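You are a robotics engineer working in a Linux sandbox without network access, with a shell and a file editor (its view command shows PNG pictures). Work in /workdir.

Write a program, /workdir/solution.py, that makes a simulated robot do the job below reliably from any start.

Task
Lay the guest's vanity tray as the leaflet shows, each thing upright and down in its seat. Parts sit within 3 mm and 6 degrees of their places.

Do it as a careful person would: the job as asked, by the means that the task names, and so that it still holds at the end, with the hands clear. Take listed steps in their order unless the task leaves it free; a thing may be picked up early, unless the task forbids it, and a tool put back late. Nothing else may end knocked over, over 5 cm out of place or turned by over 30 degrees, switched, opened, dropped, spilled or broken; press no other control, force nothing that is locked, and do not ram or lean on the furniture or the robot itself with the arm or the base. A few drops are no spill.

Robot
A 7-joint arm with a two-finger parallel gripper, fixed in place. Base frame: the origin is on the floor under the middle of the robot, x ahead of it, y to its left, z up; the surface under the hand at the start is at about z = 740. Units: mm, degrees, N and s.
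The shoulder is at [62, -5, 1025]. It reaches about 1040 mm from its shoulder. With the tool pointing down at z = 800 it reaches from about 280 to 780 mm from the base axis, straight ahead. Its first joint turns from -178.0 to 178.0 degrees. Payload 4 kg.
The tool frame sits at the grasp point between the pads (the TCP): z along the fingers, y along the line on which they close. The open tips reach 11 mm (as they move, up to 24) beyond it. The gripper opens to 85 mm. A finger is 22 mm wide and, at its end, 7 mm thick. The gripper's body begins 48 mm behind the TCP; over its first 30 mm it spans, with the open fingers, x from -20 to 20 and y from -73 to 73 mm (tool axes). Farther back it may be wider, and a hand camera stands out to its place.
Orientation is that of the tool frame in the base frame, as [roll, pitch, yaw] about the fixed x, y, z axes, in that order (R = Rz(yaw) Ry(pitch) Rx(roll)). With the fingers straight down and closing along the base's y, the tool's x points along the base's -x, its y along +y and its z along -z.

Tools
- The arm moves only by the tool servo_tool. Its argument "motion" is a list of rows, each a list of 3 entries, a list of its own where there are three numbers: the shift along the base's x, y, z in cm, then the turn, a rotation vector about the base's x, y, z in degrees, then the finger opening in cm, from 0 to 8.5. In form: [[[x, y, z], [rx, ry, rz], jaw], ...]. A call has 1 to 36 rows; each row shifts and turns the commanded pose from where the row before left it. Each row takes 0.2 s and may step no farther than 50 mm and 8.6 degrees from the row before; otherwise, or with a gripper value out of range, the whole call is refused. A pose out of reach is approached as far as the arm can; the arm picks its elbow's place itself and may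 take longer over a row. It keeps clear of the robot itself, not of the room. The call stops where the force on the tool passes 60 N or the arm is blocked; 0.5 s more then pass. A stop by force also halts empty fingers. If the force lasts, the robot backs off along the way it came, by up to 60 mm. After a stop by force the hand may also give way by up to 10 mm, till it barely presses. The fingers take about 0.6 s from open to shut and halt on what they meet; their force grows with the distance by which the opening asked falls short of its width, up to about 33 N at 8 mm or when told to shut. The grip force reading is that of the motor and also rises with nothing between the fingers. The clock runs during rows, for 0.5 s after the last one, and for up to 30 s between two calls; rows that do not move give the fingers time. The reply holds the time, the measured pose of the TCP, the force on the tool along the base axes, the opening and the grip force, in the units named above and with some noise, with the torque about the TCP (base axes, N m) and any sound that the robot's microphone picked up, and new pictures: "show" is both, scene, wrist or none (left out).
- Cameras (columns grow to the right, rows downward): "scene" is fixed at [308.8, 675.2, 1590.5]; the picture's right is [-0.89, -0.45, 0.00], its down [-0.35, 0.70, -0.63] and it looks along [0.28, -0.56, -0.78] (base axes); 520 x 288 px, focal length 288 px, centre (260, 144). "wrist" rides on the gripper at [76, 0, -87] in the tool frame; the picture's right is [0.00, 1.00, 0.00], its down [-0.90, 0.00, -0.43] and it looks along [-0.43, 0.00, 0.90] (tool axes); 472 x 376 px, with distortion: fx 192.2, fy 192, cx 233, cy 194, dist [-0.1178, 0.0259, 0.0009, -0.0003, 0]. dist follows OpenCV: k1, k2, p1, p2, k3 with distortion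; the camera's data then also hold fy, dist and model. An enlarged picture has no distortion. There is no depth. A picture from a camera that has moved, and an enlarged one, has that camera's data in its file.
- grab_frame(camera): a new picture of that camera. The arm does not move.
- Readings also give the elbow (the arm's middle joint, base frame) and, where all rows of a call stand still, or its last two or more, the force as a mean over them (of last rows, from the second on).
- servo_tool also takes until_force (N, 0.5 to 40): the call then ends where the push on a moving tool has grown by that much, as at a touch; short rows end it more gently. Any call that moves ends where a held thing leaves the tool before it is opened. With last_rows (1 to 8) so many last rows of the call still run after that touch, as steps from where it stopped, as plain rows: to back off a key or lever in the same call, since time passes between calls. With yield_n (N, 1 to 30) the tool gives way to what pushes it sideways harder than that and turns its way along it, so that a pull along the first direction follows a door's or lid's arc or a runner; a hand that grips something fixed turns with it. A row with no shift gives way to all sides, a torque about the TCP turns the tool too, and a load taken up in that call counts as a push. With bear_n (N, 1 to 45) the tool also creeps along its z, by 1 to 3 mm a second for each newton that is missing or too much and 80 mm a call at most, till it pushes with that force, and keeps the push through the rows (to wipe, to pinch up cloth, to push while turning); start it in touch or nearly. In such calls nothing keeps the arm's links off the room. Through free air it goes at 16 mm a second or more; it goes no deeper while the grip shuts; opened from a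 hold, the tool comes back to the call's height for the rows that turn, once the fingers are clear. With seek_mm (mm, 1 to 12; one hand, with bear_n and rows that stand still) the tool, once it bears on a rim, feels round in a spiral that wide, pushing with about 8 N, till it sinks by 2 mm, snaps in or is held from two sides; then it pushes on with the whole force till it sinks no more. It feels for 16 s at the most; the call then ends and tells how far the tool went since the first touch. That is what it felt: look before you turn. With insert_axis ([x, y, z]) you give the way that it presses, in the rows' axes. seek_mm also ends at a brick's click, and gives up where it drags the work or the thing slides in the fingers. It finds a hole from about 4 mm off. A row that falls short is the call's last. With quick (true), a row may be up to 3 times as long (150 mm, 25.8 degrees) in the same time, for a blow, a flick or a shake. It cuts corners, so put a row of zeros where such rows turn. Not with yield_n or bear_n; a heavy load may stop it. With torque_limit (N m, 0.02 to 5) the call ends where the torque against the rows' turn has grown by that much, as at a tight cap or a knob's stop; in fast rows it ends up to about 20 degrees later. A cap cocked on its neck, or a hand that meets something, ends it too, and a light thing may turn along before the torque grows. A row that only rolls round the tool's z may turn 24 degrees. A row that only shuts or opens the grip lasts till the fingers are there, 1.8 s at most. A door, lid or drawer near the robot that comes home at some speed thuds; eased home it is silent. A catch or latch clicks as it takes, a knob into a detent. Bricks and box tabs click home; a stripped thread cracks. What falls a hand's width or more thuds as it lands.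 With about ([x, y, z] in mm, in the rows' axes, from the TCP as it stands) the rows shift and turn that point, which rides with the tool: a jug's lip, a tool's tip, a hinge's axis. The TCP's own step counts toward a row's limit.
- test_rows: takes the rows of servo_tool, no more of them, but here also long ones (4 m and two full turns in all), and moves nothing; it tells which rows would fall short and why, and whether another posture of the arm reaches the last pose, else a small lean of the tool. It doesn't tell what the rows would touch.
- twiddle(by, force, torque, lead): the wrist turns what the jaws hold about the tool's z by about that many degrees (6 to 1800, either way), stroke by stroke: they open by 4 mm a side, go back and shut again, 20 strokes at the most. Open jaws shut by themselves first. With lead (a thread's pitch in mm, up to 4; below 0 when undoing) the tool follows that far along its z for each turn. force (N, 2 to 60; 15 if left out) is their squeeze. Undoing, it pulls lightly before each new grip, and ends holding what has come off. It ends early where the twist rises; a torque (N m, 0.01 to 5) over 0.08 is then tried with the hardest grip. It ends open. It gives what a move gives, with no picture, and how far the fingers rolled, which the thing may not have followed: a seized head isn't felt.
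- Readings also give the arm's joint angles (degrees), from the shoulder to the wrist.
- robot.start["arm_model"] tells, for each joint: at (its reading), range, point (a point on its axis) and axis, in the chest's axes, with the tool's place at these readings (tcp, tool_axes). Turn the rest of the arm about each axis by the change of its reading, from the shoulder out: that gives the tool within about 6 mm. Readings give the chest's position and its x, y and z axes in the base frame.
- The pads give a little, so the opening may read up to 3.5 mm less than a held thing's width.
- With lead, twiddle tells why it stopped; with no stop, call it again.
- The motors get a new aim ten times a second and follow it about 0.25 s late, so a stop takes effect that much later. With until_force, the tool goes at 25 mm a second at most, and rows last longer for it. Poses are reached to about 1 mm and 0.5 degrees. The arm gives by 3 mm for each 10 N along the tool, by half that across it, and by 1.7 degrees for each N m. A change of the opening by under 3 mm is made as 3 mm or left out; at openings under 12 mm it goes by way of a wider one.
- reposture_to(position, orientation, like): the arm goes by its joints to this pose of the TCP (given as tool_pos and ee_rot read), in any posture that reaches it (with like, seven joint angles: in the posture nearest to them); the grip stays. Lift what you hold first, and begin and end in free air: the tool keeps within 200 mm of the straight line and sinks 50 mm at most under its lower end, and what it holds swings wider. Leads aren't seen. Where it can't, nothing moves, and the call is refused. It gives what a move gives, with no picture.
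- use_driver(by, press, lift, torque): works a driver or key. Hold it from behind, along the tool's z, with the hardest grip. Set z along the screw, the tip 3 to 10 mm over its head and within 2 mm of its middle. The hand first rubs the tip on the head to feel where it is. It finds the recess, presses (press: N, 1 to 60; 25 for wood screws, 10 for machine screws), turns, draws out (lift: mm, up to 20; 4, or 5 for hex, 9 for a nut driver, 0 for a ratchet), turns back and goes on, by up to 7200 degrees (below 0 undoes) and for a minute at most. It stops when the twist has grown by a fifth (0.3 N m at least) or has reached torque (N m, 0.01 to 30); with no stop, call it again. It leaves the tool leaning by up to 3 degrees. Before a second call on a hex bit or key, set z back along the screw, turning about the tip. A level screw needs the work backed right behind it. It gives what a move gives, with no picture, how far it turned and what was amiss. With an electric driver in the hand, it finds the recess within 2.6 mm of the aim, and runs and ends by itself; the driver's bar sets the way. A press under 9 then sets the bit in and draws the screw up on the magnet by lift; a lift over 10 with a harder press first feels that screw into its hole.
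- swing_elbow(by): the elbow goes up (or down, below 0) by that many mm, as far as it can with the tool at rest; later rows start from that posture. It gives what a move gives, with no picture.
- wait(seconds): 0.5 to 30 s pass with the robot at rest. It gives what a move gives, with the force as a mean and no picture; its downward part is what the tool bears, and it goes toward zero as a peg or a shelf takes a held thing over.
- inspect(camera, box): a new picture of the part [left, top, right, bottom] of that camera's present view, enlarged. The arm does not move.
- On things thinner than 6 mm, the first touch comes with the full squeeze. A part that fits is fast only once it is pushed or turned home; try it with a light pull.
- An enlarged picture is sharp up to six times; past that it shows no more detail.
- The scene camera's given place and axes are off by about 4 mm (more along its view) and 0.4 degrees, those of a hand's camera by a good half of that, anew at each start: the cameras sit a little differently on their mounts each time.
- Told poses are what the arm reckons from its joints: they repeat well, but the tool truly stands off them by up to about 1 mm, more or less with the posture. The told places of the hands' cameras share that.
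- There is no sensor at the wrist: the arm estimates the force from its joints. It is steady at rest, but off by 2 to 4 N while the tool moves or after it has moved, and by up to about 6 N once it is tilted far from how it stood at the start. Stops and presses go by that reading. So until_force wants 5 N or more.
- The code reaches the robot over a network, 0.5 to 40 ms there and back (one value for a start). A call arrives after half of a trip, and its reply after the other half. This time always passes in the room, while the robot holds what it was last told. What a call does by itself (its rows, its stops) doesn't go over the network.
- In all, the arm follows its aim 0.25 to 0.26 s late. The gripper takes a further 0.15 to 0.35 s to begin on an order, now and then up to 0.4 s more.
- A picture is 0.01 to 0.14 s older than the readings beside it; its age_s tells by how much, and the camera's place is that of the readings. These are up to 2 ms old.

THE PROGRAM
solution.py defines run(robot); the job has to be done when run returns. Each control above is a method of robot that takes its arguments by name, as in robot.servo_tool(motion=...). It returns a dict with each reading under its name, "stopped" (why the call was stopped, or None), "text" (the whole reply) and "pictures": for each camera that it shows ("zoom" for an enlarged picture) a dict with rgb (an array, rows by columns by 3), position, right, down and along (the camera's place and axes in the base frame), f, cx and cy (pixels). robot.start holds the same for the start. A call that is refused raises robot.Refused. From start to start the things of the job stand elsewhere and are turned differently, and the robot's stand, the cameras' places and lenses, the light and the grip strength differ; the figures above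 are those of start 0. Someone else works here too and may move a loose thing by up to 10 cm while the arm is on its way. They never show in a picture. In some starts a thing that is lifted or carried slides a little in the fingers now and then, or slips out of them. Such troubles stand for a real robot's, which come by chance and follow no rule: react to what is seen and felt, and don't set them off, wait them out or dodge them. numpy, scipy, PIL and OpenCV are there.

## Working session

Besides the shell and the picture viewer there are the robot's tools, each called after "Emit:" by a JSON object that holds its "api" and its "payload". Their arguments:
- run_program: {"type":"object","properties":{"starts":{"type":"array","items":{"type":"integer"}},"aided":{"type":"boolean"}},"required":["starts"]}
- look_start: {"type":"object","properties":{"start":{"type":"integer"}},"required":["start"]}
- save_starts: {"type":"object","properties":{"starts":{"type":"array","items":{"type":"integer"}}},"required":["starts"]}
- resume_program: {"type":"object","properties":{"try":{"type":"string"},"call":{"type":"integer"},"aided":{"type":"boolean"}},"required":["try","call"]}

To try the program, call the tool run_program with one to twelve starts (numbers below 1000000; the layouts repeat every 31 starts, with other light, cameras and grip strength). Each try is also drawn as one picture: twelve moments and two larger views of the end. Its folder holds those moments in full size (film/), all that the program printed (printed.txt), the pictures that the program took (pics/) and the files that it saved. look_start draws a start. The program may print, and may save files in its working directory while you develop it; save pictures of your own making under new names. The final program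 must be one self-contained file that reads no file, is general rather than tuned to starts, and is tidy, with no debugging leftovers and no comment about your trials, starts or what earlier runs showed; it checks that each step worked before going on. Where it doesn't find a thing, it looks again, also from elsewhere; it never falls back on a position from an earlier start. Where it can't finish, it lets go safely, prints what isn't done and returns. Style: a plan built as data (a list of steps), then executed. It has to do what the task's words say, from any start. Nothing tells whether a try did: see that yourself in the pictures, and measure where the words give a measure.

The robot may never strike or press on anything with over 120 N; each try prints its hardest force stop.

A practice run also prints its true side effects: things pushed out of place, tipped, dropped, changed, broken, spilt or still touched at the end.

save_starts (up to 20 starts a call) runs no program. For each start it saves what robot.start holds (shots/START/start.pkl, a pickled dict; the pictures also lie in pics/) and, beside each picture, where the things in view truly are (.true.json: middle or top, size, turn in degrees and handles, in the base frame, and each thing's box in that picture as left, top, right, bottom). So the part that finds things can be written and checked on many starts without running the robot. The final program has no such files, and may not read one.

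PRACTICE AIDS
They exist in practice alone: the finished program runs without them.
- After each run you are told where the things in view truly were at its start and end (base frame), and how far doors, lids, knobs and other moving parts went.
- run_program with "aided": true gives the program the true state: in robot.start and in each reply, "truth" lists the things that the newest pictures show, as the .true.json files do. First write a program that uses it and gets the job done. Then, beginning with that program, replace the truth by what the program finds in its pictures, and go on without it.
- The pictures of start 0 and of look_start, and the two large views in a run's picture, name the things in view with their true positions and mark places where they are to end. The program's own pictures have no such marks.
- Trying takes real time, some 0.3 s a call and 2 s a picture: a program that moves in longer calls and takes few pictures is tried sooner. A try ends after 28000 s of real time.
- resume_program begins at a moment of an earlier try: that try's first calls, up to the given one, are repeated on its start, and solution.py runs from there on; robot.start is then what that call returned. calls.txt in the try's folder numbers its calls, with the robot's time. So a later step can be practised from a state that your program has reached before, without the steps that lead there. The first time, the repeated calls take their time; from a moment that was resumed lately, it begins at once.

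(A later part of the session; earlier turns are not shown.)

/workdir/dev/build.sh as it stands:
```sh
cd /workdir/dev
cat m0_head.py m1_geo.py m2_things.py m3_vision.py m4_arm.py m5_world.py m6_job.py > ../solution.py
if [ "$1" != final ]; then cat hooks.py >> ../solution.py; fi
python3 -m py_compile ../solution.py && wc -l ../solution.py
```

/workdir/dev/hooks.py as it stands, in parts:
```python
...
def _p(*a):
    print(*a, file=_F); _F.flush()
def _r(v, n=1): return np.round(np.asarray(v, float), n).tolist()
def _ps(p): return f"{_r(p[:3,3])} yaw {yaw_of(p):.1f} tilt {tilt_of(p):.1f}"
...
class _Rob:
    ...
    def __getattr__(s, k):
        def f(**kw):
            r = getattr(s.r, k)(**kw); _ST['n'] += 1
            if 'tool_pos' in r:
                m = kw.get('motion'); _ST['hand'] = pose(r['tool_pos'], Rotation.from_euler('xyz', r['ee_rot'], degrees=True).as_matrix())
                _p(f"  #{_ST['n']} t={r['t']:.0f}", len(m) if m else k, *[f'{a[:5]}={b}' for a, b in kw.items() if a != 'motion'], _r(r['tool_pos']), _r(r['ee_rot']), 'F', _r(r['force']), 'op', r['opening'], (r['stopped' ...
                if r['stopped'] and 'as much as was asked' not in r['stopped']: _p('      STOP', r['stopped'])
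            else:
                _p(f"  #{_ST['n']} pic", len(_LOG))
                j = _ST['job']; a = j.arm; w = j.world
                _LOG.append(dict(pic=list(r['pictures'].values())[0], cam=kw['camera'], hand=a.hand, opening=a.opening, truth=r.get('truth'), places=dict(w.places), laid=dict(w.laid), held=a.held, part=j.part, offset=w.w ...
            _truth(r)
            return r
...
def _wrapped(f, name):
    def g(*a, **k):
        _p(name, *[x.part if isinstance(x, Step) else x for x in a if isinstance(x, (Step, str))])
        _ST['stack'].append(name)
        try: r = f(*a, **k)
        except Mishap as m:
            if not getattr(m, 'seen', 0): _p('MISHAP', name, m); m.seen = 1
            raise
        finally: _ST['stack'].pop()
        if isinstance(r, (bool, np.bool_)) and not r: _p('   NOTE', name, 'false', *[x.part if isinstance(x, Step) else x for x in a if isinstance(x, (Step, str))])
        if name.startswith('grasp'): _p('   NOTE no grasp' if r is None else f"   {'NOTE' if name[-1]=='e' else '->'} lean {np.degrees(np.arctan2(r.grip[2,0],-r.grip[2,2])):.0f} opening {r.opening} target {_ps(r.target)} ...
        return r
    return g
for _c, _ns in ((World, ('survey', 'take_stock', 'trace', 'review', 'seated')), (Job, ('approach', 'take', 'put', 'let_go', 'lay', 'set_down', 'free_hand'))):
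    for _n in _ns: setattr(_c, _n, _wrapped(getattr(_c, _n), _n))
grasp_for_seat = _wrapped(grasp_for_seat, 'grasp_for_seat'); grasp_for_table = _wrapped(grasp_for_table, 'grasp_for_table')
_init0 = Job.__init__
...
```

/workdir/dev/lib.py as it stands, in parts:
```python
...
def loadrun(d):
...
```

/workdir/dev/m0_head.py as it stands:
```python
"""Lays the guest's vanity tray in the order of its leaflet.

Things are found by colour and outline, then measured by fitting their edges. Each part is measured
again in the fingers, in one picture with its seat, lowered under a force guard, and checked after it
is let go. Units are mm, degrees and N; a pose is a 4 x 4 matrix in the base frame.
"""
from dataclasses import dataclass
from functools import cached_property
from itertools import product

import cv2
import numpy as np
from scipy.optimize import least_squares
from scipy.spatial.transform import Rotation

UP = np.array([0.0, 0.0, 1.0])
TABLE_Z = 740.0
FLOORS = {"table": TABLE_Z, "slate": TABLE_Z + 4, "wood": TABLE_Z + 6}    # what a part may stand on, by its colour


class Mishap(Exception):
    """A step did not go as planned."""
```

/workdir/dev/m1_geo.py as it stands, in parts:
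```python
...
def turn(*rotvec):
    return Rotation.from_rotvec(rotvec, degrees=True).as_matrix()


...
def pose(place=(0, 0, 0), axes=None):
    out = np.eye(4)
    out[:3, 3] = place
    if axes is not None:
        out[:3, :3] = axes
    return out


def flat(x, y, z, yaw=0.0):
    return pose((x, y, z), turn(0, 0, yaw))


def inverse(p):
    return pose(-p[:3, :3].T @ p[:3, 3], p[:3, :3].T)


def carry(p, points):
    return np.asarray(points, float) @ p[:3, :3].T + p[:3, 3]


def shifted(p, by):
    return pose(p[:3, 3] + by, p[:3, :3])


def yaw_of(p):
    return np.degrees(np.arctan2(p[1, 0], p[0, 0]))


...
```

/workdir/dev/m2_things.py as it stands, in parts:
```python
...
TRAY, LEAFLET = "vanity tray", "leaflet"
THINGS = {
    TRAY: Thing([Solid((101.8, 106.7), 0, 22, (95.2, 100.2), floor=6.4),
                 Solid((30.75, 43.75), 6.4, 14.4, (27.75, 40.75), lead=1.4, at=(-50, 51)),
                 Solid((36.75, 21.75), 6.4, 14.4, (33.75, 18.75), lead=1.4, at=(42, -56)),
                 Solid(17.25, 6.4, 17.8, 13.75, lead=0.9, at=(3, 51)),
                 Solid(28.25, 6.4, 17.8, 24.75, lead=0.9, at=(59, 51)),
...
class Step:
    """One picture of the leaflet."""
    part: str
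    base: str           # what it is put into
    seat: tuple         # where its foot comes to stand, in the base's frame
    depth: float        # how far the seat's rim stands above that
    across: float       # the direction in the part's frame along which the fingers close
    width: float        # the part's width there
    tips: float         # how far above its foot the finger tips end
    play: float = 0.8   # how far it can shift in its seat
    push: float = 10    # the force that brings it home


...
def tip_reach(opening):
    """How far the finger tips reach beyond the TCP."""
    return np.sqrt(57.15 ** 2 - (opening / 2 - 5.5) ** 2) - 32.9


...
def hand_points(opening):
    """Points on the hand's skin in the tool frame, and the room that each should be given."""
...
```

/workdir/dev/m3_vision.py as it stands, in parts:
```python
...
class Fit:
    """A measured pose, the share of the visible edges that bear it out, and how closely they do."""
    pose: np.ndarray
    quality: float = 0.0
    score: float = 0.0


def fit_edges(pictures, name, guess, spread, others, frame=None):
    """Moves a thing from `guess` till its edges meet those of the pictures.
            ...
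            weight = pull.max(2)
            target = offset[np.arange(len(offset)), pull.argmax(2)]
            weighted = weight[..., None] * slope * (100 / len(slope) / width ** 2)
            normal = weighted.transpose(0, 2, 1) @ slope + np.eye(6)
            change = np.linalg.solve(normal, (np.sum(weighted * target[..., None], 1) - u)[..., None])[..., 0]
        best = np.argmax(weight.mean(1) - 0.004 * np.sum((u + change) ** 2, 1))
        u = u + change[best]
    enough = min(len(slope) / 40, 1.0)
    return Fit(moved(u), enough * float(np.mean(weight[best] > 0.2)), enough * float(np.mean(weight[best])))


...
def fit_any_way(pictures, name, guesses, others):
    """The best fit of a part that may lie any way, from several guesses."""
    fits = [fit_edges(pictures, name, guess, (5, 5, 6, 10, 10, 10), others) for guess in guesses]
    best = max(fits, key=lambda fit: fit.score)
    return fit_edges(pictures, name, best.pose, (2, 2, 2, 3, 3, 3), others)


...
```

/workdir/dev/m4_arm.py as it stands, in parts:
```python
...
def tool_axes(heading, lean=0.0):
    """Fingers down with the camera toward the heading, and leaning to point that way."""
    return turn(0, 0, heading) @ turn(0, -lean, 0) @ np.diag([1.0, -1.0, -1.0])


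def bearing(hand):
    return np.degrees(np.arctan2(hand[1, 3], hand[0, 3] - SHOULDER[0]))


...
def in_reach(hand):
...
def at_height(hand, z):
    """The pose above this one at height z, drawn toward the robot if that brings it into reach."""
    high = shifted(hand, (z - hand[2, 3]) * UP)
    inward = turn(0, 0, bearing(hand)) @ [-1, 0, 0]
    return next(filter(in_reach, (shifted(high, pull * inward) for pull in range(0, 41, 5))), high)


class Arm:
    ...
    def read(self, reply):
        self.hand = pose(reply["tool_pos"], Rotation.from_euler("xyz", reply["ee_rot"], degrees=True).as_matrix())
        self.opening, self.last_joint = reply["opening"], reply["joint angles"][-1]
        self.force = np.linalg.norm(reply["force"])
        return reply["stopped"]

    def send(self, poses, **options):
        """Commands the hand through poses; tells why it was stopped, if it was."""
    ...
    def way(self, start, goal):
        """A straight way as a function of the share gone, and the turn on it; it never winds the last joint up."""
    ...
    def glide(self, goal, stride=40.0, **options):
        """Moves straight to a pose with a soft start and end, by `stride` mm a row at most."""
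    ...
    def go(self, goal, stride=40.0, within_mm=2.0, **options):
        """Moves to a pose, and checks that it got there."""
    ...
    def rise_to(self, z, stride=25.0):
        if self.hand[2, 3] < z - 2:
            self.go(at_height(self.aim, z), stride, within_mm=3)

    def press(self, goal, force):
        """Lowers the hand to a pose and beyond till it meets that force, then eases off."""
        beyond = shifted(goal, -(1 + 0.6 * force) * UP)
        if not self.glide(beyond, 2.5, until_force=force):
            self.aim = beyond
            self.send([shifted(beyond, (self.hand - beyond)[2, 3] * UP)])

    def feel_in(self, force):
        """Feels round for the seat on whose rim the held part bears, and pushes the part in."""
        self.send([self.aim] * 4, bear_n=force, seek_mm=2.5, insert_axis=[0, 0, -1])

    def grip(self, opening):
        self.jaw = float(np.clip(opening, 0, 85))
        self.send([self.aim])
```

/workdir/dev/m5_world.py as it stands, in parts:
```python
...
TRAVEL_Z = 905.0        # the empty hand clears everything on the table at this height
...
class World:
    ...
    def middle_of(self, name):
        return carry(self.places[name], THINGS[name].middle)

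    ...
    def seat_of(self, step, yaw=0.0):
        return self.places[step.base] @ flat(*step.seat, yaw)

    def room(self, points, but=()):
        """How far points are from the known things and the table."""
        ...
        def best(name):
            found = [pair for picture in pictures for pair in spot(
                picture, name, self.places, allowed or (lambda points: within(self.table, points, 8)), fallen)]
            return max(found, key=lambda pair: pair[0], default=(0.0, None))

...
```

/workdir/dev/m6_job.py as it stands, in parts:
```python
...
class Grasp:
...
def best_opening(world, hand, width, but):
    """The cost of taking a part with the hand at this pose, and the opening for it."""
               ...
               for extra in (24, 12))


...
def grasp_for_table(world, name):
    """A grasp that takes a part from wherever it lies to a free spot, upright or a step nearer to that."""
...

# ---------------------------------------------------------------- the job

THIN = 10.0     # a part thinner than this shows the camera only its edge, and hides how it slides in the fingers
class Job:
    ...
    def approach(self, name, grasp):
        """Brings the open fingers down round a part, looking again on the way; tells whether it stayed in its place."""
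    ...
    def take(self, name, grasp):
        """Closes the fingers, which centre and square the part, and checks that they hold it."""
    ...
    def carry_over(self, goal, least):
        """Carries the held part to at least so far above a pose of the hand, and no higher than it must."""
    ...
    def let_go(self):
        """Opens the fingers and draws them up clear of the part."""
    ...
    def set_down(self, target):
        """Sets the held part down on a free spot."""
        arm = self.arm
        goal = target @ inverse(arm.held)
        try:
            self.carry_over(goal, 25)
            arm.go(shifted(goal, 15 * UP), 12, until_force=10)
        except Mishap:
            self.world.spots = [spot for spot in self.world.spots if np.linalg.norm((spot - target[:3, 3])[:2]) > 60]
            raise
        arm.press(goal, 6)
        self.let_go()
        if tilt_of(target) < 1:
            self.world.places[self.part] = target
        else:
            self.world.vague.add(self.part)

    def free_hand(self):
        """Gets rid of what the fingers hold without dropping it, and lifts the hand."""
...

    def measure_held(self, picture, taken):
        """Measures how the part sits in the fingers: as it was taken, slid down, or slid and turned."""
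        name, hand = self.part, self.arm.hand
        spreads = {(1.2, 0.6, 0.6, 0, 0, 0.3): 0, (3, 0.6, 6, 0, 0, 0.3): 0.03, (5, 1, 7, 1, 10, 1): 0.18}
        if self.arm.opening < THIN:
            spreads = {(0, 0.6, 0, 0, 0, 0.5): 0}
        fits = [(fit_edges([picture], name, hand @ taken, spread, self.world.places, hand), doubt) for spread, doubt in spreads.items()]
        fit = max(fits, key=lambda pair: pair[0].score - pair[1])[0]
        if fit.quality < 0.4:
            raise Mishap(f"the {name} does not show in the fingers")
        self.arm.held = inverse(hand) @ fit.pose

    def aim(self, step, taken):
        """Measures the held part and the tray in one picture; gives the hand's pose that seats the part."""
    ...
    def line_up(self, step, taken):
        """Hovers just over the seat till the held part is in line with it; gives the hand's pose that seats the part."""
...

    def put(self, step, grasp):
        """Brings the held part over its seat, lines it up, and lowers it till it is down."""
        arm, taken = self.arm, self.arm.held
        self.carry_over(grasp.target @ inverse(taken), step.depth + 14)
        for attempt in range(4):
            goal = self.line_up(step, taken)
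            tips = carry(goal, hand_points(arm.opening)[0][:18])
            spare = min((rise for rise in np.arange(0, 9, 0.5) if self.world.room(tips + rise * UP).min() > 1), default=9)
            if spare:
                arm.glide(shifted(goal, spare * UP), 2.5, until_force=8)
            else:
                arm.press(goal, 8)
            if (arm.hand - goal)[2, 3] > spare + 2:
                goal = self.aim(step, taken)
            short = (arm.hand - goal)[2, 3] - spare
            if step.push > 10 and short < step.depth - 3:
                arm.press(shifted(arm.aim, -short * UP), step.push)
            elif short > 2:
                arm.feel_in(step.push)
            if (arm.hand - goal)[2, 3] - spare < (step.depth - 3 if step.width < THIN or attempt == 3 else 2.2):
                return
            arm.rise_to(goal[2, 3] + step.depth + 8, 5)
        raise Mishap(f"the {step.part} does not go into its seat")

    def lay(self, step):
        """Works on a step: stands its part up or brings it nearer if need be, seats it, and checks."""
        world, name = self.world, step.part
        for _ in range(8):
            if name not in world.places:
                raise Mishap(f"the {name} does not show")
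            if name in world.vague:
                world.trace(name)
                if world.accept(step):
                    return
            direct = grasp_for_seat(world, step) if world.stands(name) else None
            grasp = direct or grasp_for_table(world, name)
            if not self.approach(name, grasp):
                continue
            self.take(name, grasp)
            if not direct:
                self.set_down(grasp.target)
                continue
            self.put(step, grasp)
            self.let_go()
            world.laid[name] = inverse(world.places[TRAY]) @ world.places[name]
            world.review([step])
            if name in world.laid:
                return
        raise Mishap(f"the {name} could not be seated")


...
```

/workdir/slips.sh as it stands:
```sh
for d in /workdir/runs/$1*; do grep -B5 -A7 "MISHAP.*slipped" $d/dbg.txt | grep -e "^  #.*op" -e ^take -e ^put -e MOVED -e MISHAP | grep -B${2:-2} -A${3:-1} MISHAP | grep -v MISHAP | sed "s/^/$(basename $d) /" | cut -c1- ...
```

View /workdir/v/a.png

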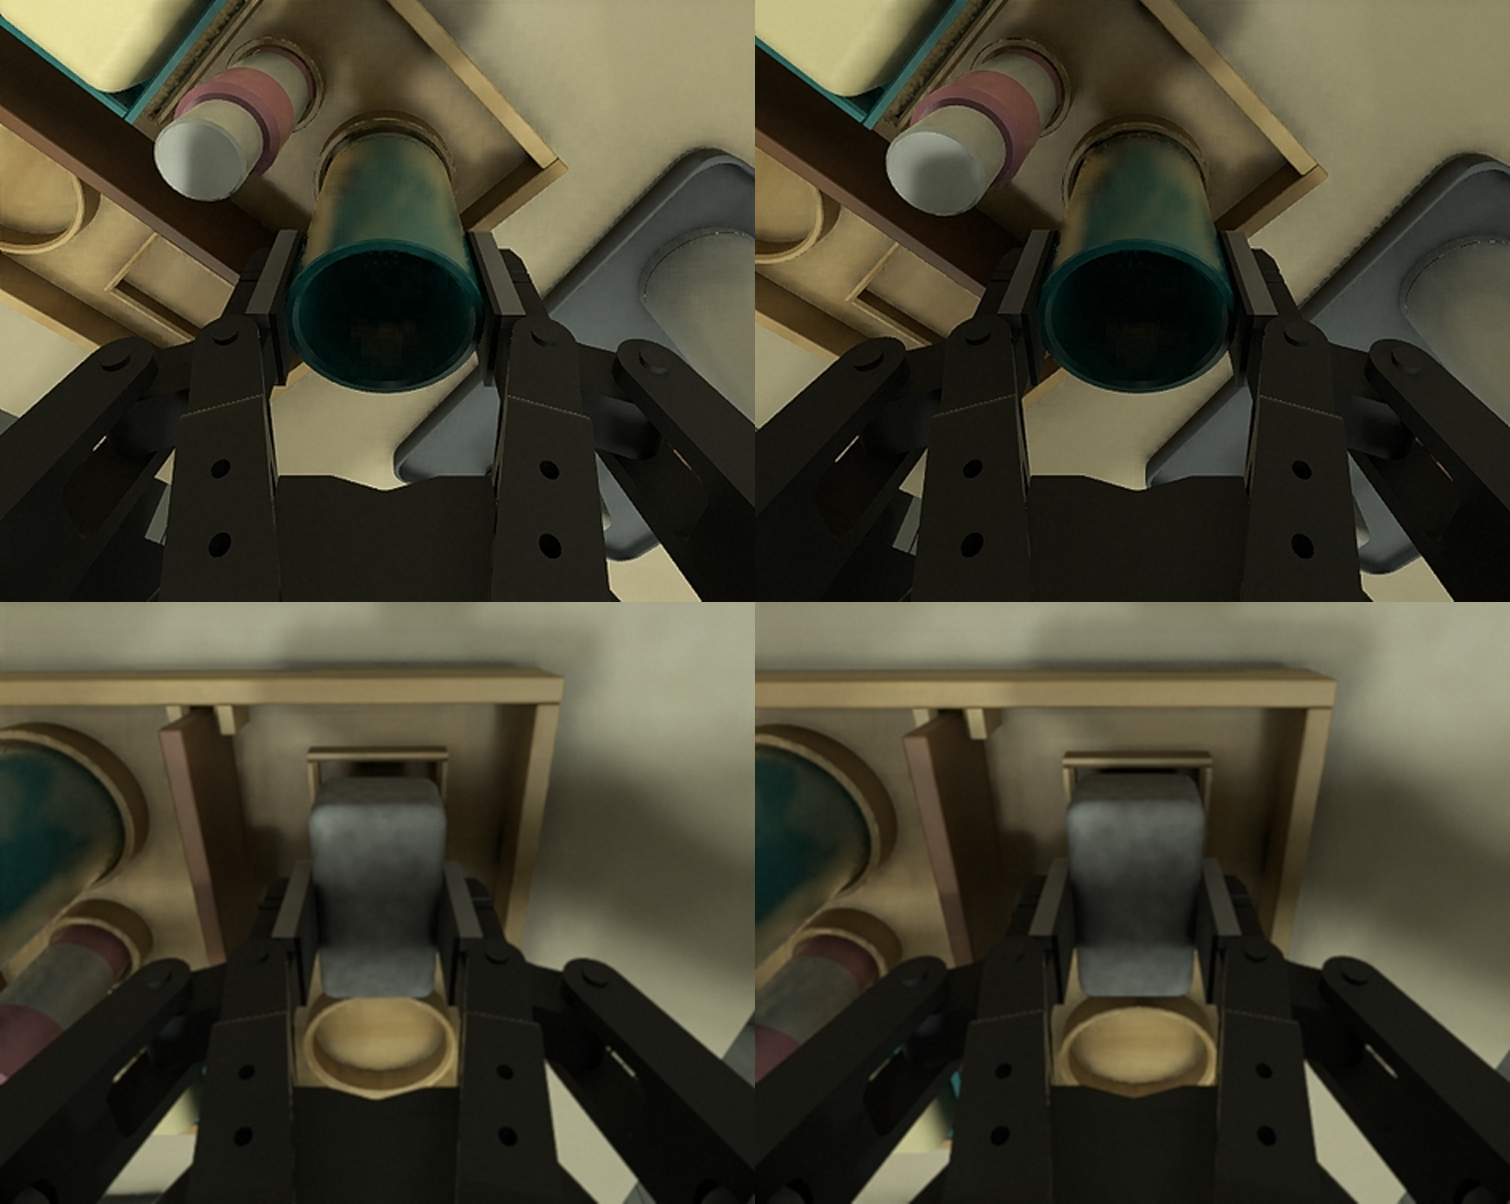

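```bash
cd /workdir/dev; cat t_aim.py; grep -B3 -A25 "until=8.*stopped" ../runs/013_start14/dbg.txt | grep -A32 "jar stopper" | grep -v pic | tail -32 | cut -c1-150
```

```text
from lib import *
import sys,os
np.set_printoptions(suppress=True,precision=1,linewidth=220,sign=' ',floatmode='fixed')
R={}
for pre in sys.argv[1:]:
  for d in sorted(glob.glob('/workdir/runs/'+pre+'*')):
    L=pickle.load(open(d+'/log.pkl','rb')); done=set()
    for v in L:
        if v['held'] is None or not v['fits'] or not v['truth']: continue
        n=v['fits'][0][0]; T={t['name']:t for t in v['truth']}
        if n not in T or TRAY not in T or n in done: continue
        st=[s for s in PLAN if s.part==n][0]; fp=v['fits'][0][1]
        tf=[f for f in v['fits'] if f[0]==TRAY]
        if not tf: continue
        # believed and true offset of the part from the tray's middle
        b=carry(fp,THINGS[n].middle)-tf[0][1][:3,3]; t=np.subtract(T[n]['centre'],T[TRAY]['centre'])
        e=(t-b); e[2]=0; R.setdefault(n,{}).setdefault(d,[]).append(v['hand'][:3,:3].T@e)
for n in R:
    E=np.array([np.mean(x[:2],0) for x in R[n].values()])[:,:2]
    print(n,len(E),'mean',E.mean(0),'sd',E.std(0)); 
    if 'strip' in n: print(E.T)
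      fit vanity tray (3, 3, 0.7, 0.1, 0.1, 1) q=0.95/0.71 [591.5, 118.1, 739.9] yaw -95.7 tilt 0.0 by [-1.0, -0.1, -0.1]
seated jar stopper
      fit jar stopper (0.4, 0.4, 0, 0, 0, 0) q=0.92/0.59 [636.5, 53.7, 810.0] yaw -95.7 tilt 0.0 by [-0.0, -0.0, 0.0]
      fit jar stopper (3, 3, 4, 4, 4, 0) q=0.94/0.61 [636.8, 53.5, 809.9] yaw -95.7 tilt 1.1 by [0.3, -0.2, -3.1]
--
      fit pumice stone (3, 0.6, 6, 0, 0, 0.3) q=0.88/0.62 [532.8, 81.8, 760.1] yaw -95.7 tilt 0.1 by [0.3, 2.2, 1.7]
      fit pumice stone (5, 1, 7, 1, 10, 1) q=0.86/0.62 [533.0, 81.7, 760.0] yaw -95.8 tilt 0.8 by [0.5, 2.1, 1.6]
      fit vanity tray (2, 2, 0, 0, 0, 0.7) q=0.85/0.67 [592.2, 117.6, 740.0] yaw -95.8 tilt 0.0 by [0.1, -0.3, 0.0]
  #146 t=267 10 until=8 [532.7, 79.5, 780.2] [180.0, 0.0, 84.7] F [-0.8, -0.1, -0.7] op 35.8 stopped in row 9: 
      TRUTH pumice stone [533.0, 80.0, 760.0] yaw 85.0 tilt 0 [746.0, 774.0] was [533.0, 80.0, 772.0]
let_go
  #147 t=268 1 [532.7, 79.5, 780.1] [180.0, 0.0, 84.7] F [-0.6, -0.3, -0.8] op 46.1  
  #148 t=269 4 [532.2, 79.2, 811.9] [180.0, 0.0, 84.7] F [-1.1, 0.7, -1.5] op 46.1  
review
  #149 t=270 6 [532.3, 79.3, 905.5] [179.9, 0.0, 84.7] F [0.3, 1.0, -1.7] op 84.8  
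  #150 t=272 4 [589.7, 157.2, 904.5] [-179.9, -0.1, 92.3] F [1.1, 0.7, 0.7] op 84.8  
  #152 t=277 24 [608.2, 82.1, 905.7] [-180.0, -0.1, -67.5] F [0.4, 1.4, -1.0] op 84.8  
      fit vanity tray (3, 3, 0.7, 0.1, 0.1, 1) q=0.84/0.64 [591.6, 118.2, 739.8] yaw -95.6 tilt 0.0 by [-0.6, 0.6, -0.2]
      fit vanity tray (3, 3, 0.7, 0.1, 0.1, 1) q=0.93/0.69 [592.2, 117.8, 739.9] yaw -95.7 tilt 0.0 by [-0.0, 0.2, -0.1]
seated pumice stone
      fit pumice stone (0.4, 0.4, 0, 0, 0, 1) q=0.81/0.48 [532.6, 82.0, 746.0] yaw -94.2 tilt 0.0 by [0.6, 0.3, 0.0]
      fit pumice stone (3, 3, 4, 4, 4, 2) q=0.77/0.57 [533.4, 81.5, 747.0] yaw -93.9 tilt 3.5 by [1.3, -0.2, -2.0]
lay rinsing cup
grasp_for_seat rinsing cup
   -> lean 0 opening 80 target [541.1, 173.3, 746.0] yaw 39.3 tilt 0.0
approach rinsing cup
  #154 t=281 10 [695.2, -89.4, 904.6] [-180.0, 0.0, -15.0] F [0.6, 0.8, -1.1] op 80.0  
      fit rinsing cup (5, 5, 0, 0, 0, 0) q=0.90/0.58 [693.0, -89.4, 742.3] yaw 0.0 tilt 0.0 by [-2.4, -0.1, 0.0]
      fit rinsing cup (3, 3, 0, 0, 0, 0) q=0.98/0.77 [693.5, -89.5, 744.0] yaw 0.0 tilt 0.0 by [0.5, -0.1, 0.0]
  #156 t=283 3 [693.3, -89.2, 849.1] [-180.0, 0.0, -15.0] F [-0.4, 0.7, 0.1] op 80.0  
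--
      fit rinsing cup (3, 0.6, 6, 0, 0, 0.3) q=0.88/0.69 [541.2, 173.0, 763.1] yaw 39.3 tilt 0.2 by [0.3, 0.6, 0.3]
```

```bash
cd /workdir/dev; python3 - <<'EOF'
s=open('m6_job.py').read()
a=s.index('    def put(self, step, grasp):'); b=s.index('    def lay(self, step):')
s=s[:a]+'''    def put(self, step, grasp):
        """Brings the held part over its seat, lines it up, and lowers it till it is down."""
        arm, taken = self.arm, self.arm.held
        self.carry_over(grasp.target @ inverse(taken), step.depth + 14)
        for attempt in range(4):
            goal = self.line_up(step, taken)
            tips = carry(goal, hand_points(arm.opening)[0][:18])
            spare = min((rise for rise in np.arange(0, 9, 0.5) if self.world.room(tips + rise * UP).min() > 1), default=9)
            if spare:
                arm.glide(shifted(goal, spare * UP), 2.5, until_force=8)
            else:
                arm.press(goal, 8)
            if (arm.hand - goal)[2, 3] > spare + 2:
                goal = self.aim(step, taken)
                short = (arm.hand - goal)[2, 3] - spare
                if 2 < short < step.depth - 2:
                    arm.press(shifted(arm.aim, -short * UP), 15)
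                elif short > 2 and attempt:
                    arm.feel_in(10)
            short = (arm.hand - goal)[2, 3] - spare
            if short < (step.depth - 3 if step.width < THIN or step.tight or attempt == 3 else 2.2):
                if spare > 2:
                    self.let_sink(goal)
                return
            arm.rise_to(goal[2, 3] + step.depth + 8, 5)
        raise Mishap(f"the {step.part} does not go into its seat")

    def let_sink(self, goal):
        """Where the fingers cannot follow a part into its seat, lets it down and centres it with a second pinch."""
        arm = self.arm
        seat, width, arm.held = goal @ arm.held, arm.opening, None
        arm.grip(width + 6)
        arm.grip(width - 3)
        arm.held = inverse(arm.hand) @ seat

    def tamp(self, step):
        """Presses a part home with the shut finger tips."""
        arm = self.arm
        arm.grip(0)
        top = carry(self.world.seat_of(step), THINGS[step.part].height * UP)
        goal = shifted(arm.aim, top - carry(arm.aim, tip_reach(0) * UP))
        arm.go(shifted(goal, 10 * UP), 10)
        arm.press(goal, 25)
        arm.rise_to(goal[2, 3] + 15)
        arm.jaw = 85.0

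'''+s[b:]
s=s.replace('''            self.let_go()
            world.laid[name]''','''            self.let_go()
            if step.tight:
                self.tamp(step)
            world.laid[name]''')
open('m6_job.py','w').write(s)
s=open('m2_things.py').read()
s=s.replace('''    push: float = 10    # the force that brings it home
''','''    tight: bool = False     # whether it has to be pressed home
''').replace('push=25','tight=True')
open('m2_things.py','w').write(s)
EOF
grep -n "tips=\|tight" m2_things.py; cd ..; bash slips.sh 0 1 0 | head -40
```

```text
74:    tight: bool = False     # whether it has to be pressed home
78:    Step("divider strip", TRAY, (0, -7, 6), depth=16, across=90, width=6, tips=10),
79:    Step("soap rest", TRAY, (-50, 51, 6), depth=8.5, across=0, width=54, tips=12.5),
80:    Step("guest soap", "soap rest", (0, 0, 4), depth=19.5, across=0, width=42, tips=15, play=2.7),
81:    Step("lotion miniature", TRAY, (3, 51, 6), depth=12, across=0, width=26, tips=38),
82:    Step("cotton jar", TRAY, (59, 51, 6), depth=12, across=0, width=48, tips=42),
83:    Step("jar stopper", "cotton jar", (0, 0, 64), depth=8, across=0, width=16, tips=16, tight=True),
84:    Step("pumice stone", TRAY, (42, -56, 6), depth=8.5, across=90, width=36, tips=11),
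85:    Step("rinsing cup", TRAY, (-50, -56, 6), depth=12, across=0, width=56, tips=54),
011_start12   #153 t=270 4 [534.7, 133.4, 818.4] [-180.0, 0.0, 92.2] F [-0.9, -0.1, -1.7] op 0.0  
011_start12 --
011_start12   #180 t=323 4 [533.5, 133.3, 818.0] [-179.9, 0.1, 91.8] F [0.2, 1.1, -1.8] op 0.0 stopped in row 4: 
011_start12 --
011_start12   #310 t=542 9 [632.8, -174.1, 861.1] [-179.8, -0.2, -30.1] F [-0.2, 1.1, -0.9] op 38.4 stopped in row 5: 
011_start14   #225 t=384 4 [529.5, 81.7, 812.8] [-179.8, -0.1, 85.5] F [-0.1, 1.8, -1.1] op 25.9 stopped in row 4: 
013_start12   #152 t=298 4 [468.4, -128.2, 818.6] [179.9, 0.1, -86.0] F [-0.3, 1.3, -2.0] op 26.0 stopped in row 4: 
013_start18   #171 t=313 9 [729.4, -118.4, 901.3] [-179.9, -0.1, -14.9] F [-0.3, 0.3, -1.6] op 46.4 stopped in row 7: 
013_start19   #60 t=121 6 [691.3, 452.0, 838.0] [-179.9, -20.0, 8.5] F [-0.3, -0.1, -0.9] op 32.0 stopped in row 6: grep: /workdir/runs/002_start1/dbg.txt: No such file or directory
grep: /workdir/runs/003_start0/dbg.txt: No such file or directory
grep: /workdir/runs/004_start0/dbg.txt: No such file or directory
grep: /workdir/runs/005_start12/dbg.txt: No such file or directory
grep: /workdir/runs/006_start1/dbg.txt: No such file or directory
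grep: /workdir/runs/006_start13/dbg.txt: No such file or directory
grep: /workdir/runs/006_start14/dbg.txt: No such file or directory
grep: /workdir/runs/006_start15/dbg.txt: No such file or directory
grep: /workdir/runs/006_start17/dbg.txt: No such file or directory
grep: /workdir/runs/006_start18/dbg.txt: No such file or directory
grep: /workdir/runs/006_start19/dbg.txt: No such file or directory
grep: /workdir/runs/006_start3/dbg.txt: No such file or directory
grep: /workdir/runs/006_start4/dbg.txt: No such file or directory
grep: /workdir/runs/006_start6/dbg.txt: No such file or directory
grep: /workdir/runs/006_start8/dbg.txt: No such file or directory
grep: /workdir/runs/006_start9/dbg.txt: No such file or directory
grep: /workdir/runs/012_start12/dbg.txt: No such file or directory
```

```bash
cd /workdir; grep -A75 "^take rinsing cup" runs/013_start18/dbg.txt | grep -v "^  #.*pic" | grep -v -e "fit divider" -e "fit soap" -e "fit guest" -e "fit lotion" -e "fit cotton" -e "fit jar" -e "fit pumice" -e "^seated" -e "fit vanity"| cut -c1-150 | head -70; cd dev; python3 -c "
from lib import *
L=loadrun('013_start18')
for v in L:
    t=v['T'].get('rinsing cup')
    if t and t['tilt']>30: print(t); break
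"
```

```text
take rinsing cup
  #170 t=312 1 [734.0, -119.1, 817.5] [-179.9, 0.0, -14.9] F [0.6, 1.1, 1.9] op 55.1  
put rinsing cup
  #171 t=313 9 [729.4, -118.4, 901.3] [-179.9, -0.1, -14.9] F [-0.3, 0.3, -1.6] op 46.4 stopped in row 7: 
      STOP stopped in row 7: the held thing left the tool; the commanded pose is now the measured one
      TRUTH rinsing cup [692.0, -178.0, 772.0] yaw -34.0 tilt 90 [733.0, 811.0] was [734.0, -119.0, 787.0]
MISHAP put the part slipped out of the fingers
free_hand
  #172 t=314 1 [729.5, -118.5, 905.3] [-179.9, 0.0, -14.9] F [-1.0, 0.1, -1.5] op 46.4  
take_stock
  #173 t=316 9 [488.1, -177.4, 1019.6] [179.9, -20.1, -20.0] F [-0.1, 1.3, 0.1] op 85.3  
  #175 t=319 8 [511.8, 90.5, 1019.7] [179.9, -20.1, 10.1] F [-0.3, 0.0, 0.0] op 85.3  
  #177 t=321 8 [398.9, 334.6, 1019.4] [179.9, -20.0, 40.1] F [-0.1, -0.9, 1.6] op 85.3  
review
  #179 t=326 20 [664.9, 46.4, 904.8] [179.9, -0.1, -72.0] F [-0.4, 1.0, -0.2] op 85.3  
  #181 t=331 24 [652.0, 120.9, 904.6] [179.9, 0.1, 88.2] F [0.8, 0.0, -0.4] op 85.3  
      fit rinsing cup (0.4, 0.4, 0, 0, 0, 0) q=0.11/0.07 [591.3, 126.4, 746.0] yaw -82.5 tilt 0.0 by [0.1, 0.2, 0.0]
      fit rinsing cup (3, 3, 4, 4, 4, 0) q=0.13/0.08 [591.4, 126.4, 750.6] yaw -82.4 tilt 4.2 by [0.1, 0.2, 1.6]
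   NOTE seated false rinsing cup
      spot rinsing cup 1.70 [666.4, -212.5, 770.0] yaw 146.2 tilt 90.0
      spot rinsing cup 1.67 [715.8, -142.8, 769.8] yaw -33.7 tilt 90.0
lay rinsing cup
trace rinsing cup
  #183 t=336 9 [678.7, -151.0, 904.7] [-180.0, 0.0, 109.2] F [0.5, 1.9, 0.0] op 85.3  
  #185 t=339 13 [715.7, -162.2, 904.4] [-180.0, -0.2, 29.2] F [-0.6, 0.9, 0.6] op 85.3  
  #187 t=343 15 [705.0, -202.4, 904.5] [-179.9, 0.1, -60.8] F [0.1, 2.7, -1.1] op 85.3  
  #189 t=346 13 [667.9, -197.1, 905.2] [-180.0, 0.1, -140.7] F [0.2, -0.8, -0.5] op 85.3  
      spot rinsing cup 1.78 [715.5, -142.4, 773.1] yaw -33.9 tilt 90.0
      spot rinsing cup 1.65 [714.5, -142.2, 770.5] yaw -33.6 tilt 90.0
      spot rinsing cup 1.75 [667.4, -211.8, 771.5] yaw 146.3 tilt 90.0
      spot rinsing cup 1.75 [668.4, -211.8, 769.6] yaw 146.2 tilt 90.0
      fit rinsing cup (5, 5, 6, 10, 10, 10) q=0.71/0.48 [667.8, -212.0, 771.5] yaw 146.3 tilt 90.3 by [1.4, 0.5, 1.6]
      fit rinsing cup (5, 5, 6, 10, 10, 10) q=0.77/0.52 [715.3, -142.4, 773.5] yaw -34.2 tilt 90.7 by [-0.2, 0.0, 0.4]
      fit rinsing cup (5, 5, 6, 10, 10, 10) q=0.77/0.52 [715.3, -142.4, 773.5] yaw -34.2 tilt 90.7 by [-0.2, 0.0, 0.4]
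      fit rinsing cup (5, 5, 6, 10, 10, 10) q=0.71/0.48 [667.8, -212.0, 771.6] yaw 146.3 tilt 90.3 by [-0.6, 0.0, -2.2]
      fit rinsing cup (5, 5, 6, 10, 10, 10) q=0.78/0.52 [715.3, -142.4, 773.5] yaw -34.2 tilt 90.7 by [0.8, -0.2, 2.9]
      fit rinsing cup (5, 5, 6, 10, 10, 10) q=0.78/0.52 [715.3, -142.4, 773.5] yaw -34.2 tilt 90.7 by [0.8, -0.2, 2.9]
      fit rinsing cup (5, 5, 6, 10, 10, 10) q=0.71/0.48 [667.8, -212.0, 771.6] yaw 146.3 tilt 90.3 by [-0.6, -0.1, -0.0]
      fit rinsing cup (5, 5, 6, 10, 10, 10) q=0.71/0.48 [667.8, -212.0, 771.6] yaw 146.3 tilt 90.3 by [0.4, -0.3, 0.1]
      fit rinsing cup (5, 5, 6, 10, 10, 10) q=0.71/0.48 [667.8, -212.0, 771.6] yaw 146.3 tilt 90.3 by [0.4, -0.3, 0.1]
      fit rinsing cup (5, 5, 6, 10, 10, 10) q=0.71/0.48 [667.8, -212.0, 771.6] yaw 146.3 tilt 90.3 by [0.4, -0.3, 0.1]
      fit rinsing cup (5, 5, 6, 10, 10, 10) q=0.71/0.48 [667.8, -212.0, 771.5] yaw 146.3 tilt 90.3 by [-0.6, -0.2, 1.9]
      fit rinsing cup (5, 5, 6, 10, 10, 10) q=0.71/0.48 [667.8, -212.0, 771.5] yaw 146.3 tilt 90.3 by [-0.6, -0.2, 1.9]
      fit rinsing cup (5, 5, 6, 10, 10, 10) q=0.78/0.52 [715.3, -142.4, 773.4] yaw -34.2 tilt 90.7 by [-0.2, -1.0, 3.9]
      fit rinsing cup (2, 2, 2, 3, 3, 3) q=0.77/0.52 [715.3, -142.4, 773.5] yaw -34.2 tilt 90.7 by [0.0, -0.0, 0.0]
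grasp_for_table rinsing cup
   NOTE lean -45 opening 80 target [485.0, -45.0, 740.0] yaw -96.0 tilt 0.0
approach rinsing cup
--
take rinsing cup
  #197 t=366 1 [689.6, -181.1, 776.3] [180.0, -45.8, 55.9] F [-2.9, 0.8, 3.6] op 55.6  
set_down
  #198 t=368 4 [689.5, -180.6, 818.6] [179.9, -45.7, 56.0] F [-2.6, 1.7, -1.3] op 54.8  
      TRUTH rinsing cup [692.0, -177.0, 813.0] yaw -34.0 tilt 90 [773.0, 852.0] was [692.0, -178.0, 772.0]
  #199 t=373 23 [487.6, -44.4, 817.8] [-179.6, 44.8, -5.6] F [1.4, -1.7, -1.5] op 54.8  
      TRUTH rinsing cup [482.0, -44.0, 814.0] yaw -145.0 tilt 1 [771.0, 856.0] was [692.0, -177.0, 813.0]
  #200 t=374 3 until=10 [487.7, -44.9, 800.4] [-179.7, 44.7, -5.6] F [1.3, -0.1, 0.0] op 54.8  
      TRUTH rinsing cup [482.0, -44.0, 796.0] yaw -145.0 tilt 0 [753.0, 839.0] was [482.0, -44.0, 814.0]
  #201 t=377 10 until=6 [488.2, -44.8, 786.9] [179.9, 44.8, -6.3] F [1.2, -1.8, 1.3] op 54.8 stopped in row 9: 
      TRUTH rinsing cup [482.0, -44.0, 783.0] yaw -146.0 tilt 0 [740.0, 825.0] was [482.0, -44.0, 796.0]
let_go
  #202 t=378 1 [488.2, -44.8, 786.9] [179.9, 44.8, -6.3] F [1.2, -1.8, 1.0] op 65.1  
  #203 t=380 9 [487.8, -44.9, 861.1] [179.9, 44.7, -6.3] F [0.8, -1.4, -3.1] op 65.1  
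grasp_for_seat rinsing cup
   -> lean 0 opening 80 target [591.2, 126.2, 746.0] yaw -82.5 tilt 0.0
approach rinsing cup
  #204 t=382 4 [462.6, -42.5, 905.0] [179.9, 44.7, -6.3] F [2.8, -1.4, -1.5] op 85.3  
  #205 t=384 8 [485.6, -45.4, 905.3] [-180.0, 0.4, -5.9] F [0.0, 1.2, -1.3] op 79.9  
      fit rinsing cup (5, 5, 0, 0, 0, 0) q=0.95/0.68 [481.8, -43.7, 740.0] yaw -96.0 tilt 0.0 by [-3.2, 1.3, 0.0]
  #207 t=386 3 [482.2, -43.7, 844.9] [179.9, 0.2, -5.9] F [0.9, -0.5, 1.1] op 79.9  
{'name': 'rinsing cup', 'centre': [692.0, -178.0, 772.0], 'size': [56.0, 56.0, 85.0], 'yaw': -34.0, 'tilt': 90, 'foot_top_z': [733.0, 811.0]}
```

```bash
cd /workdir/dev; python3 - <<'EOF'
s=open('m6_job.py').read()
s=s.replace('''# ---------------------------------------------------------------- the job
''','''def grasp_by_edges(world, name):
    """A grasp across the long edges of a thin part that lies on its face."""
    place, middle = world.places[name], world.middle_of(name)
    options = [(np.inf, None)]
    for side in (1, -1):
        axes = tool_axes(yaw_of(place) + 90 - 90 * side, side * np.degrees(np.arcsin(place[2, 0])))
        body = (carry(place, THINGS[name].hull) - middle) @ axes
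        width = np.ptp(body[:, 1])
        hand = pose(middle + (body[:, 2].max() - 1 - tip_reach(width)) * axes[:, 2], axes)
        cost, opening = best_opening(world, hand, width, [name])
        if cost < options[-1][0]:
            options.append((cost, Grasp(inverse(place) @ hand, width, opening, None)))
    if options[-1][1] is None:
        raise Mishap(f"the {name} lies out of reach")
    return options[-1][1]


# ---------------------------------------------------------------- the job
''')
s=s.replace('''    def measure_held(self''','''    def tip_over(self, step):
        """Changes from a thin part's edges to its faces: the fingers point upward, and it falls onto the lower one."""
        arm, by_edges = self.arm, self.arm.held
        outward, axes = flat(0, 0, 0, bearing(arm.hand)), tool_axes(-90 if by_edges[1, 2] * by_edges[2, 2] > 0 else 90)
        hanging = outward @ pose((560, 0, 1020), axes)
        arm.rise_to(TRAVEL_Z, 15)
        arm.go(hanging, 28, within_mm=10)
        arm.go(outward @ pose((780, 0, 1100), turn(0, -115, 0) @ axes), 15, within_mm=10)
        arm.held = None
        arm.grip(arm.opening + 8)
        arm.grip(0)
        if arm.opening > step.width / 2:
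            arm.held = inverse(pose(tip_reach(step.width) * UP, tool_axes(0))) if arm.opening < THIN else by_edges
        arm.go(hanging, 15, within_mm=10)

    def measure_held(self''')
s=s.replace('''            grasp = direct or grasp_for_table(world, name)
            if not self.approach(name, grasp):
                continue
            self.take(name, grasp)
            if not direct:
''','''            on_its_face = step.width < THIN and abs(world.places[name][2, 1]) > 0.64
            grasp = direct or (grasp_by_edges if on_its_face else grasp_for_table)(world, name)
            if not self.approach(name, grasp):
                continue
            self.take(name, grasp)
            if on_its_face:
                self.tip_over(step)
                self.free_hand()
                continue
            if not direct:
''')
open('m6_job.py','w').write(s)

s=open('m3_vision.py').read()
s=s.replace('''    """A measured pose, the share of the visible edges that bear it out, and how closely they do."""
    pose: np.ndarray
    quality: float = 0.0
    score: float = 0.0
''','''    pose: np.ndarray
    quality: float = 0.0    # the share of the thing's visible edges that the pictures bear out
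    score: float = 0.0      # how closely they do
    count: int = 0          # the number of edge points
''')
s=s.replace('''enough * float(np.mean(weight[best])))''','''enough * float(np.mean(weight[best])), len(slope))''')
s=s.replace('''    best = max(fits, key=lambda fit: fit.score)
    return fit_edges(pictures, name, best.pose''','''    best = max(fits, key=lambda fit: fit.count * (fit.score - 0.25))
    return fit_edges(pictures, name, best.pose''')
open('m3_vision.py','w').write(s)

s=open('hooks.py').read()
s=s.replace("'set_down', 'free_hand')","'set_down', 'free_hand', 'tip_over', 'tamp', 'let_sink')")
s=s.replace("grasp_for_table = _wrapped(grasp_for_table, 'grasp_for_table')","grasp_for_table = _wrapped(grasp_for_table, 'grasp_for_table'); grasp_by_edges = _wrapped(grasp_by_edges, 'grasp_by_edge')")
s=s.replace("target {_ps(r.target)}","target {'' if r.target is None else _ps(r.target)}")
s=s.replace("_r(r['force']), 'op', r['opening'],","_r(r['force']), 'op', r['opening'], _r(r['joint angles'], 0) if 'tip_over' in _ST['stack'] else '',")
open('hooks.py','w').write(s)
open('drops.py','w').write('''

# ======== development: drops made on purpose, to practise the recovery
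_DROP = dict(parts=None, p=0.5, far=0.0, tilt=45)
_put1 = Job.put
def _put(self, step, grasp):
    arm = self.arm
    if 'rng' not in _ST: _ST['rng'] = np.random.default_rng(int(abs(self.world.places[TRAY][0, 3]) * 7 + _DROP.get('seed', 0))); _ST['dropped'] = set()
    rng = _ST['rng']; name = step.part
    if name not in _ST['dropped'] and (_DROP['parts'] is None or any(n in name for n in _DROP['parts'])):
        _ST['dropped'].add(name)
        if rng.random() < _DROP['p']:
            h = rng.uniform(30, 65); a = rng.uniform(0, 2 * np.pi); t = rng.uniform(0, _DROP['tilt']) * (rng.random() < 0.8)
            if rng.random() < _DROP['far']:
                goal = grasp.target @ inverse(arm.held); share = rng.uniform(0.3, 1)
                z = max(arm.hand[2, 3], goal[2, 3]) + 100
                arm.rise_to(z); arm.go(arm.way(arm.aim, at_height(goal, z))[0](share), within_mm=10); t = 0
                pts = np.vstack([carry(arm.held, THINGS[name].hull), hand_points(arm.opening)[0]])
                while self.world.room(carry(shifted(arm.aim, -5 * UP), pts)).min() > 30: arm.aim = shifted(arm.aim, -5 * UP)
                g, arm.aim = arm.aim, arm.hand; arm.go(g, within_mm=10)
            else:
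                arm.rise_to(arm.hand[2, 3] + h, 15)
                ax = arm.aim[:3, :3] @ ([np.sign(np.cos(a)), 0, 0] if 'strip' in name else [np.cos(a), np.sin(a), 0])
                g = pose(arm.aim[:3, 3], turn(*(t * ax)) @ arm.aim[:3, :3])
                if not in_reach(g): g = pose(arm.aim[:3, 3], turn(*(-t * ax)) @ arm.aim[:3, :3])
                if in_reach(g): arm.go(g, within_mm=10)
            _p('   NOTE DROP', name, 'h', round(h), 'tilt', round(t))
            arm.held = None; arm.grip(arm.opening + 25); arm.send([arm.aim] * 3)
            raise Mishap('dropped on purpose')
    return _put1(self, step, grasp)
Job.put = _put
''')
open('build.sh','w').write('''cd /workdir/dev
cat m0_head.py m1_geo.py m2_things.py m3_vision.py m4_arm.py m5_world.py m6_job.py > ../solution.py
if [ "$1" != final ]; then cat hooks.py >> ../solution.py; fi
if [ "$1" = drops ]; then cat drops.py >> ../solution.py; echo "_DROP.update($2)" >> ../solution.py; fi
python3 -m py_compile ../solution.py && wc -l ../solution.py
''')
EOF
bash build.sh drops "p=0.55"
```

```text
1591 ../solution.py
```

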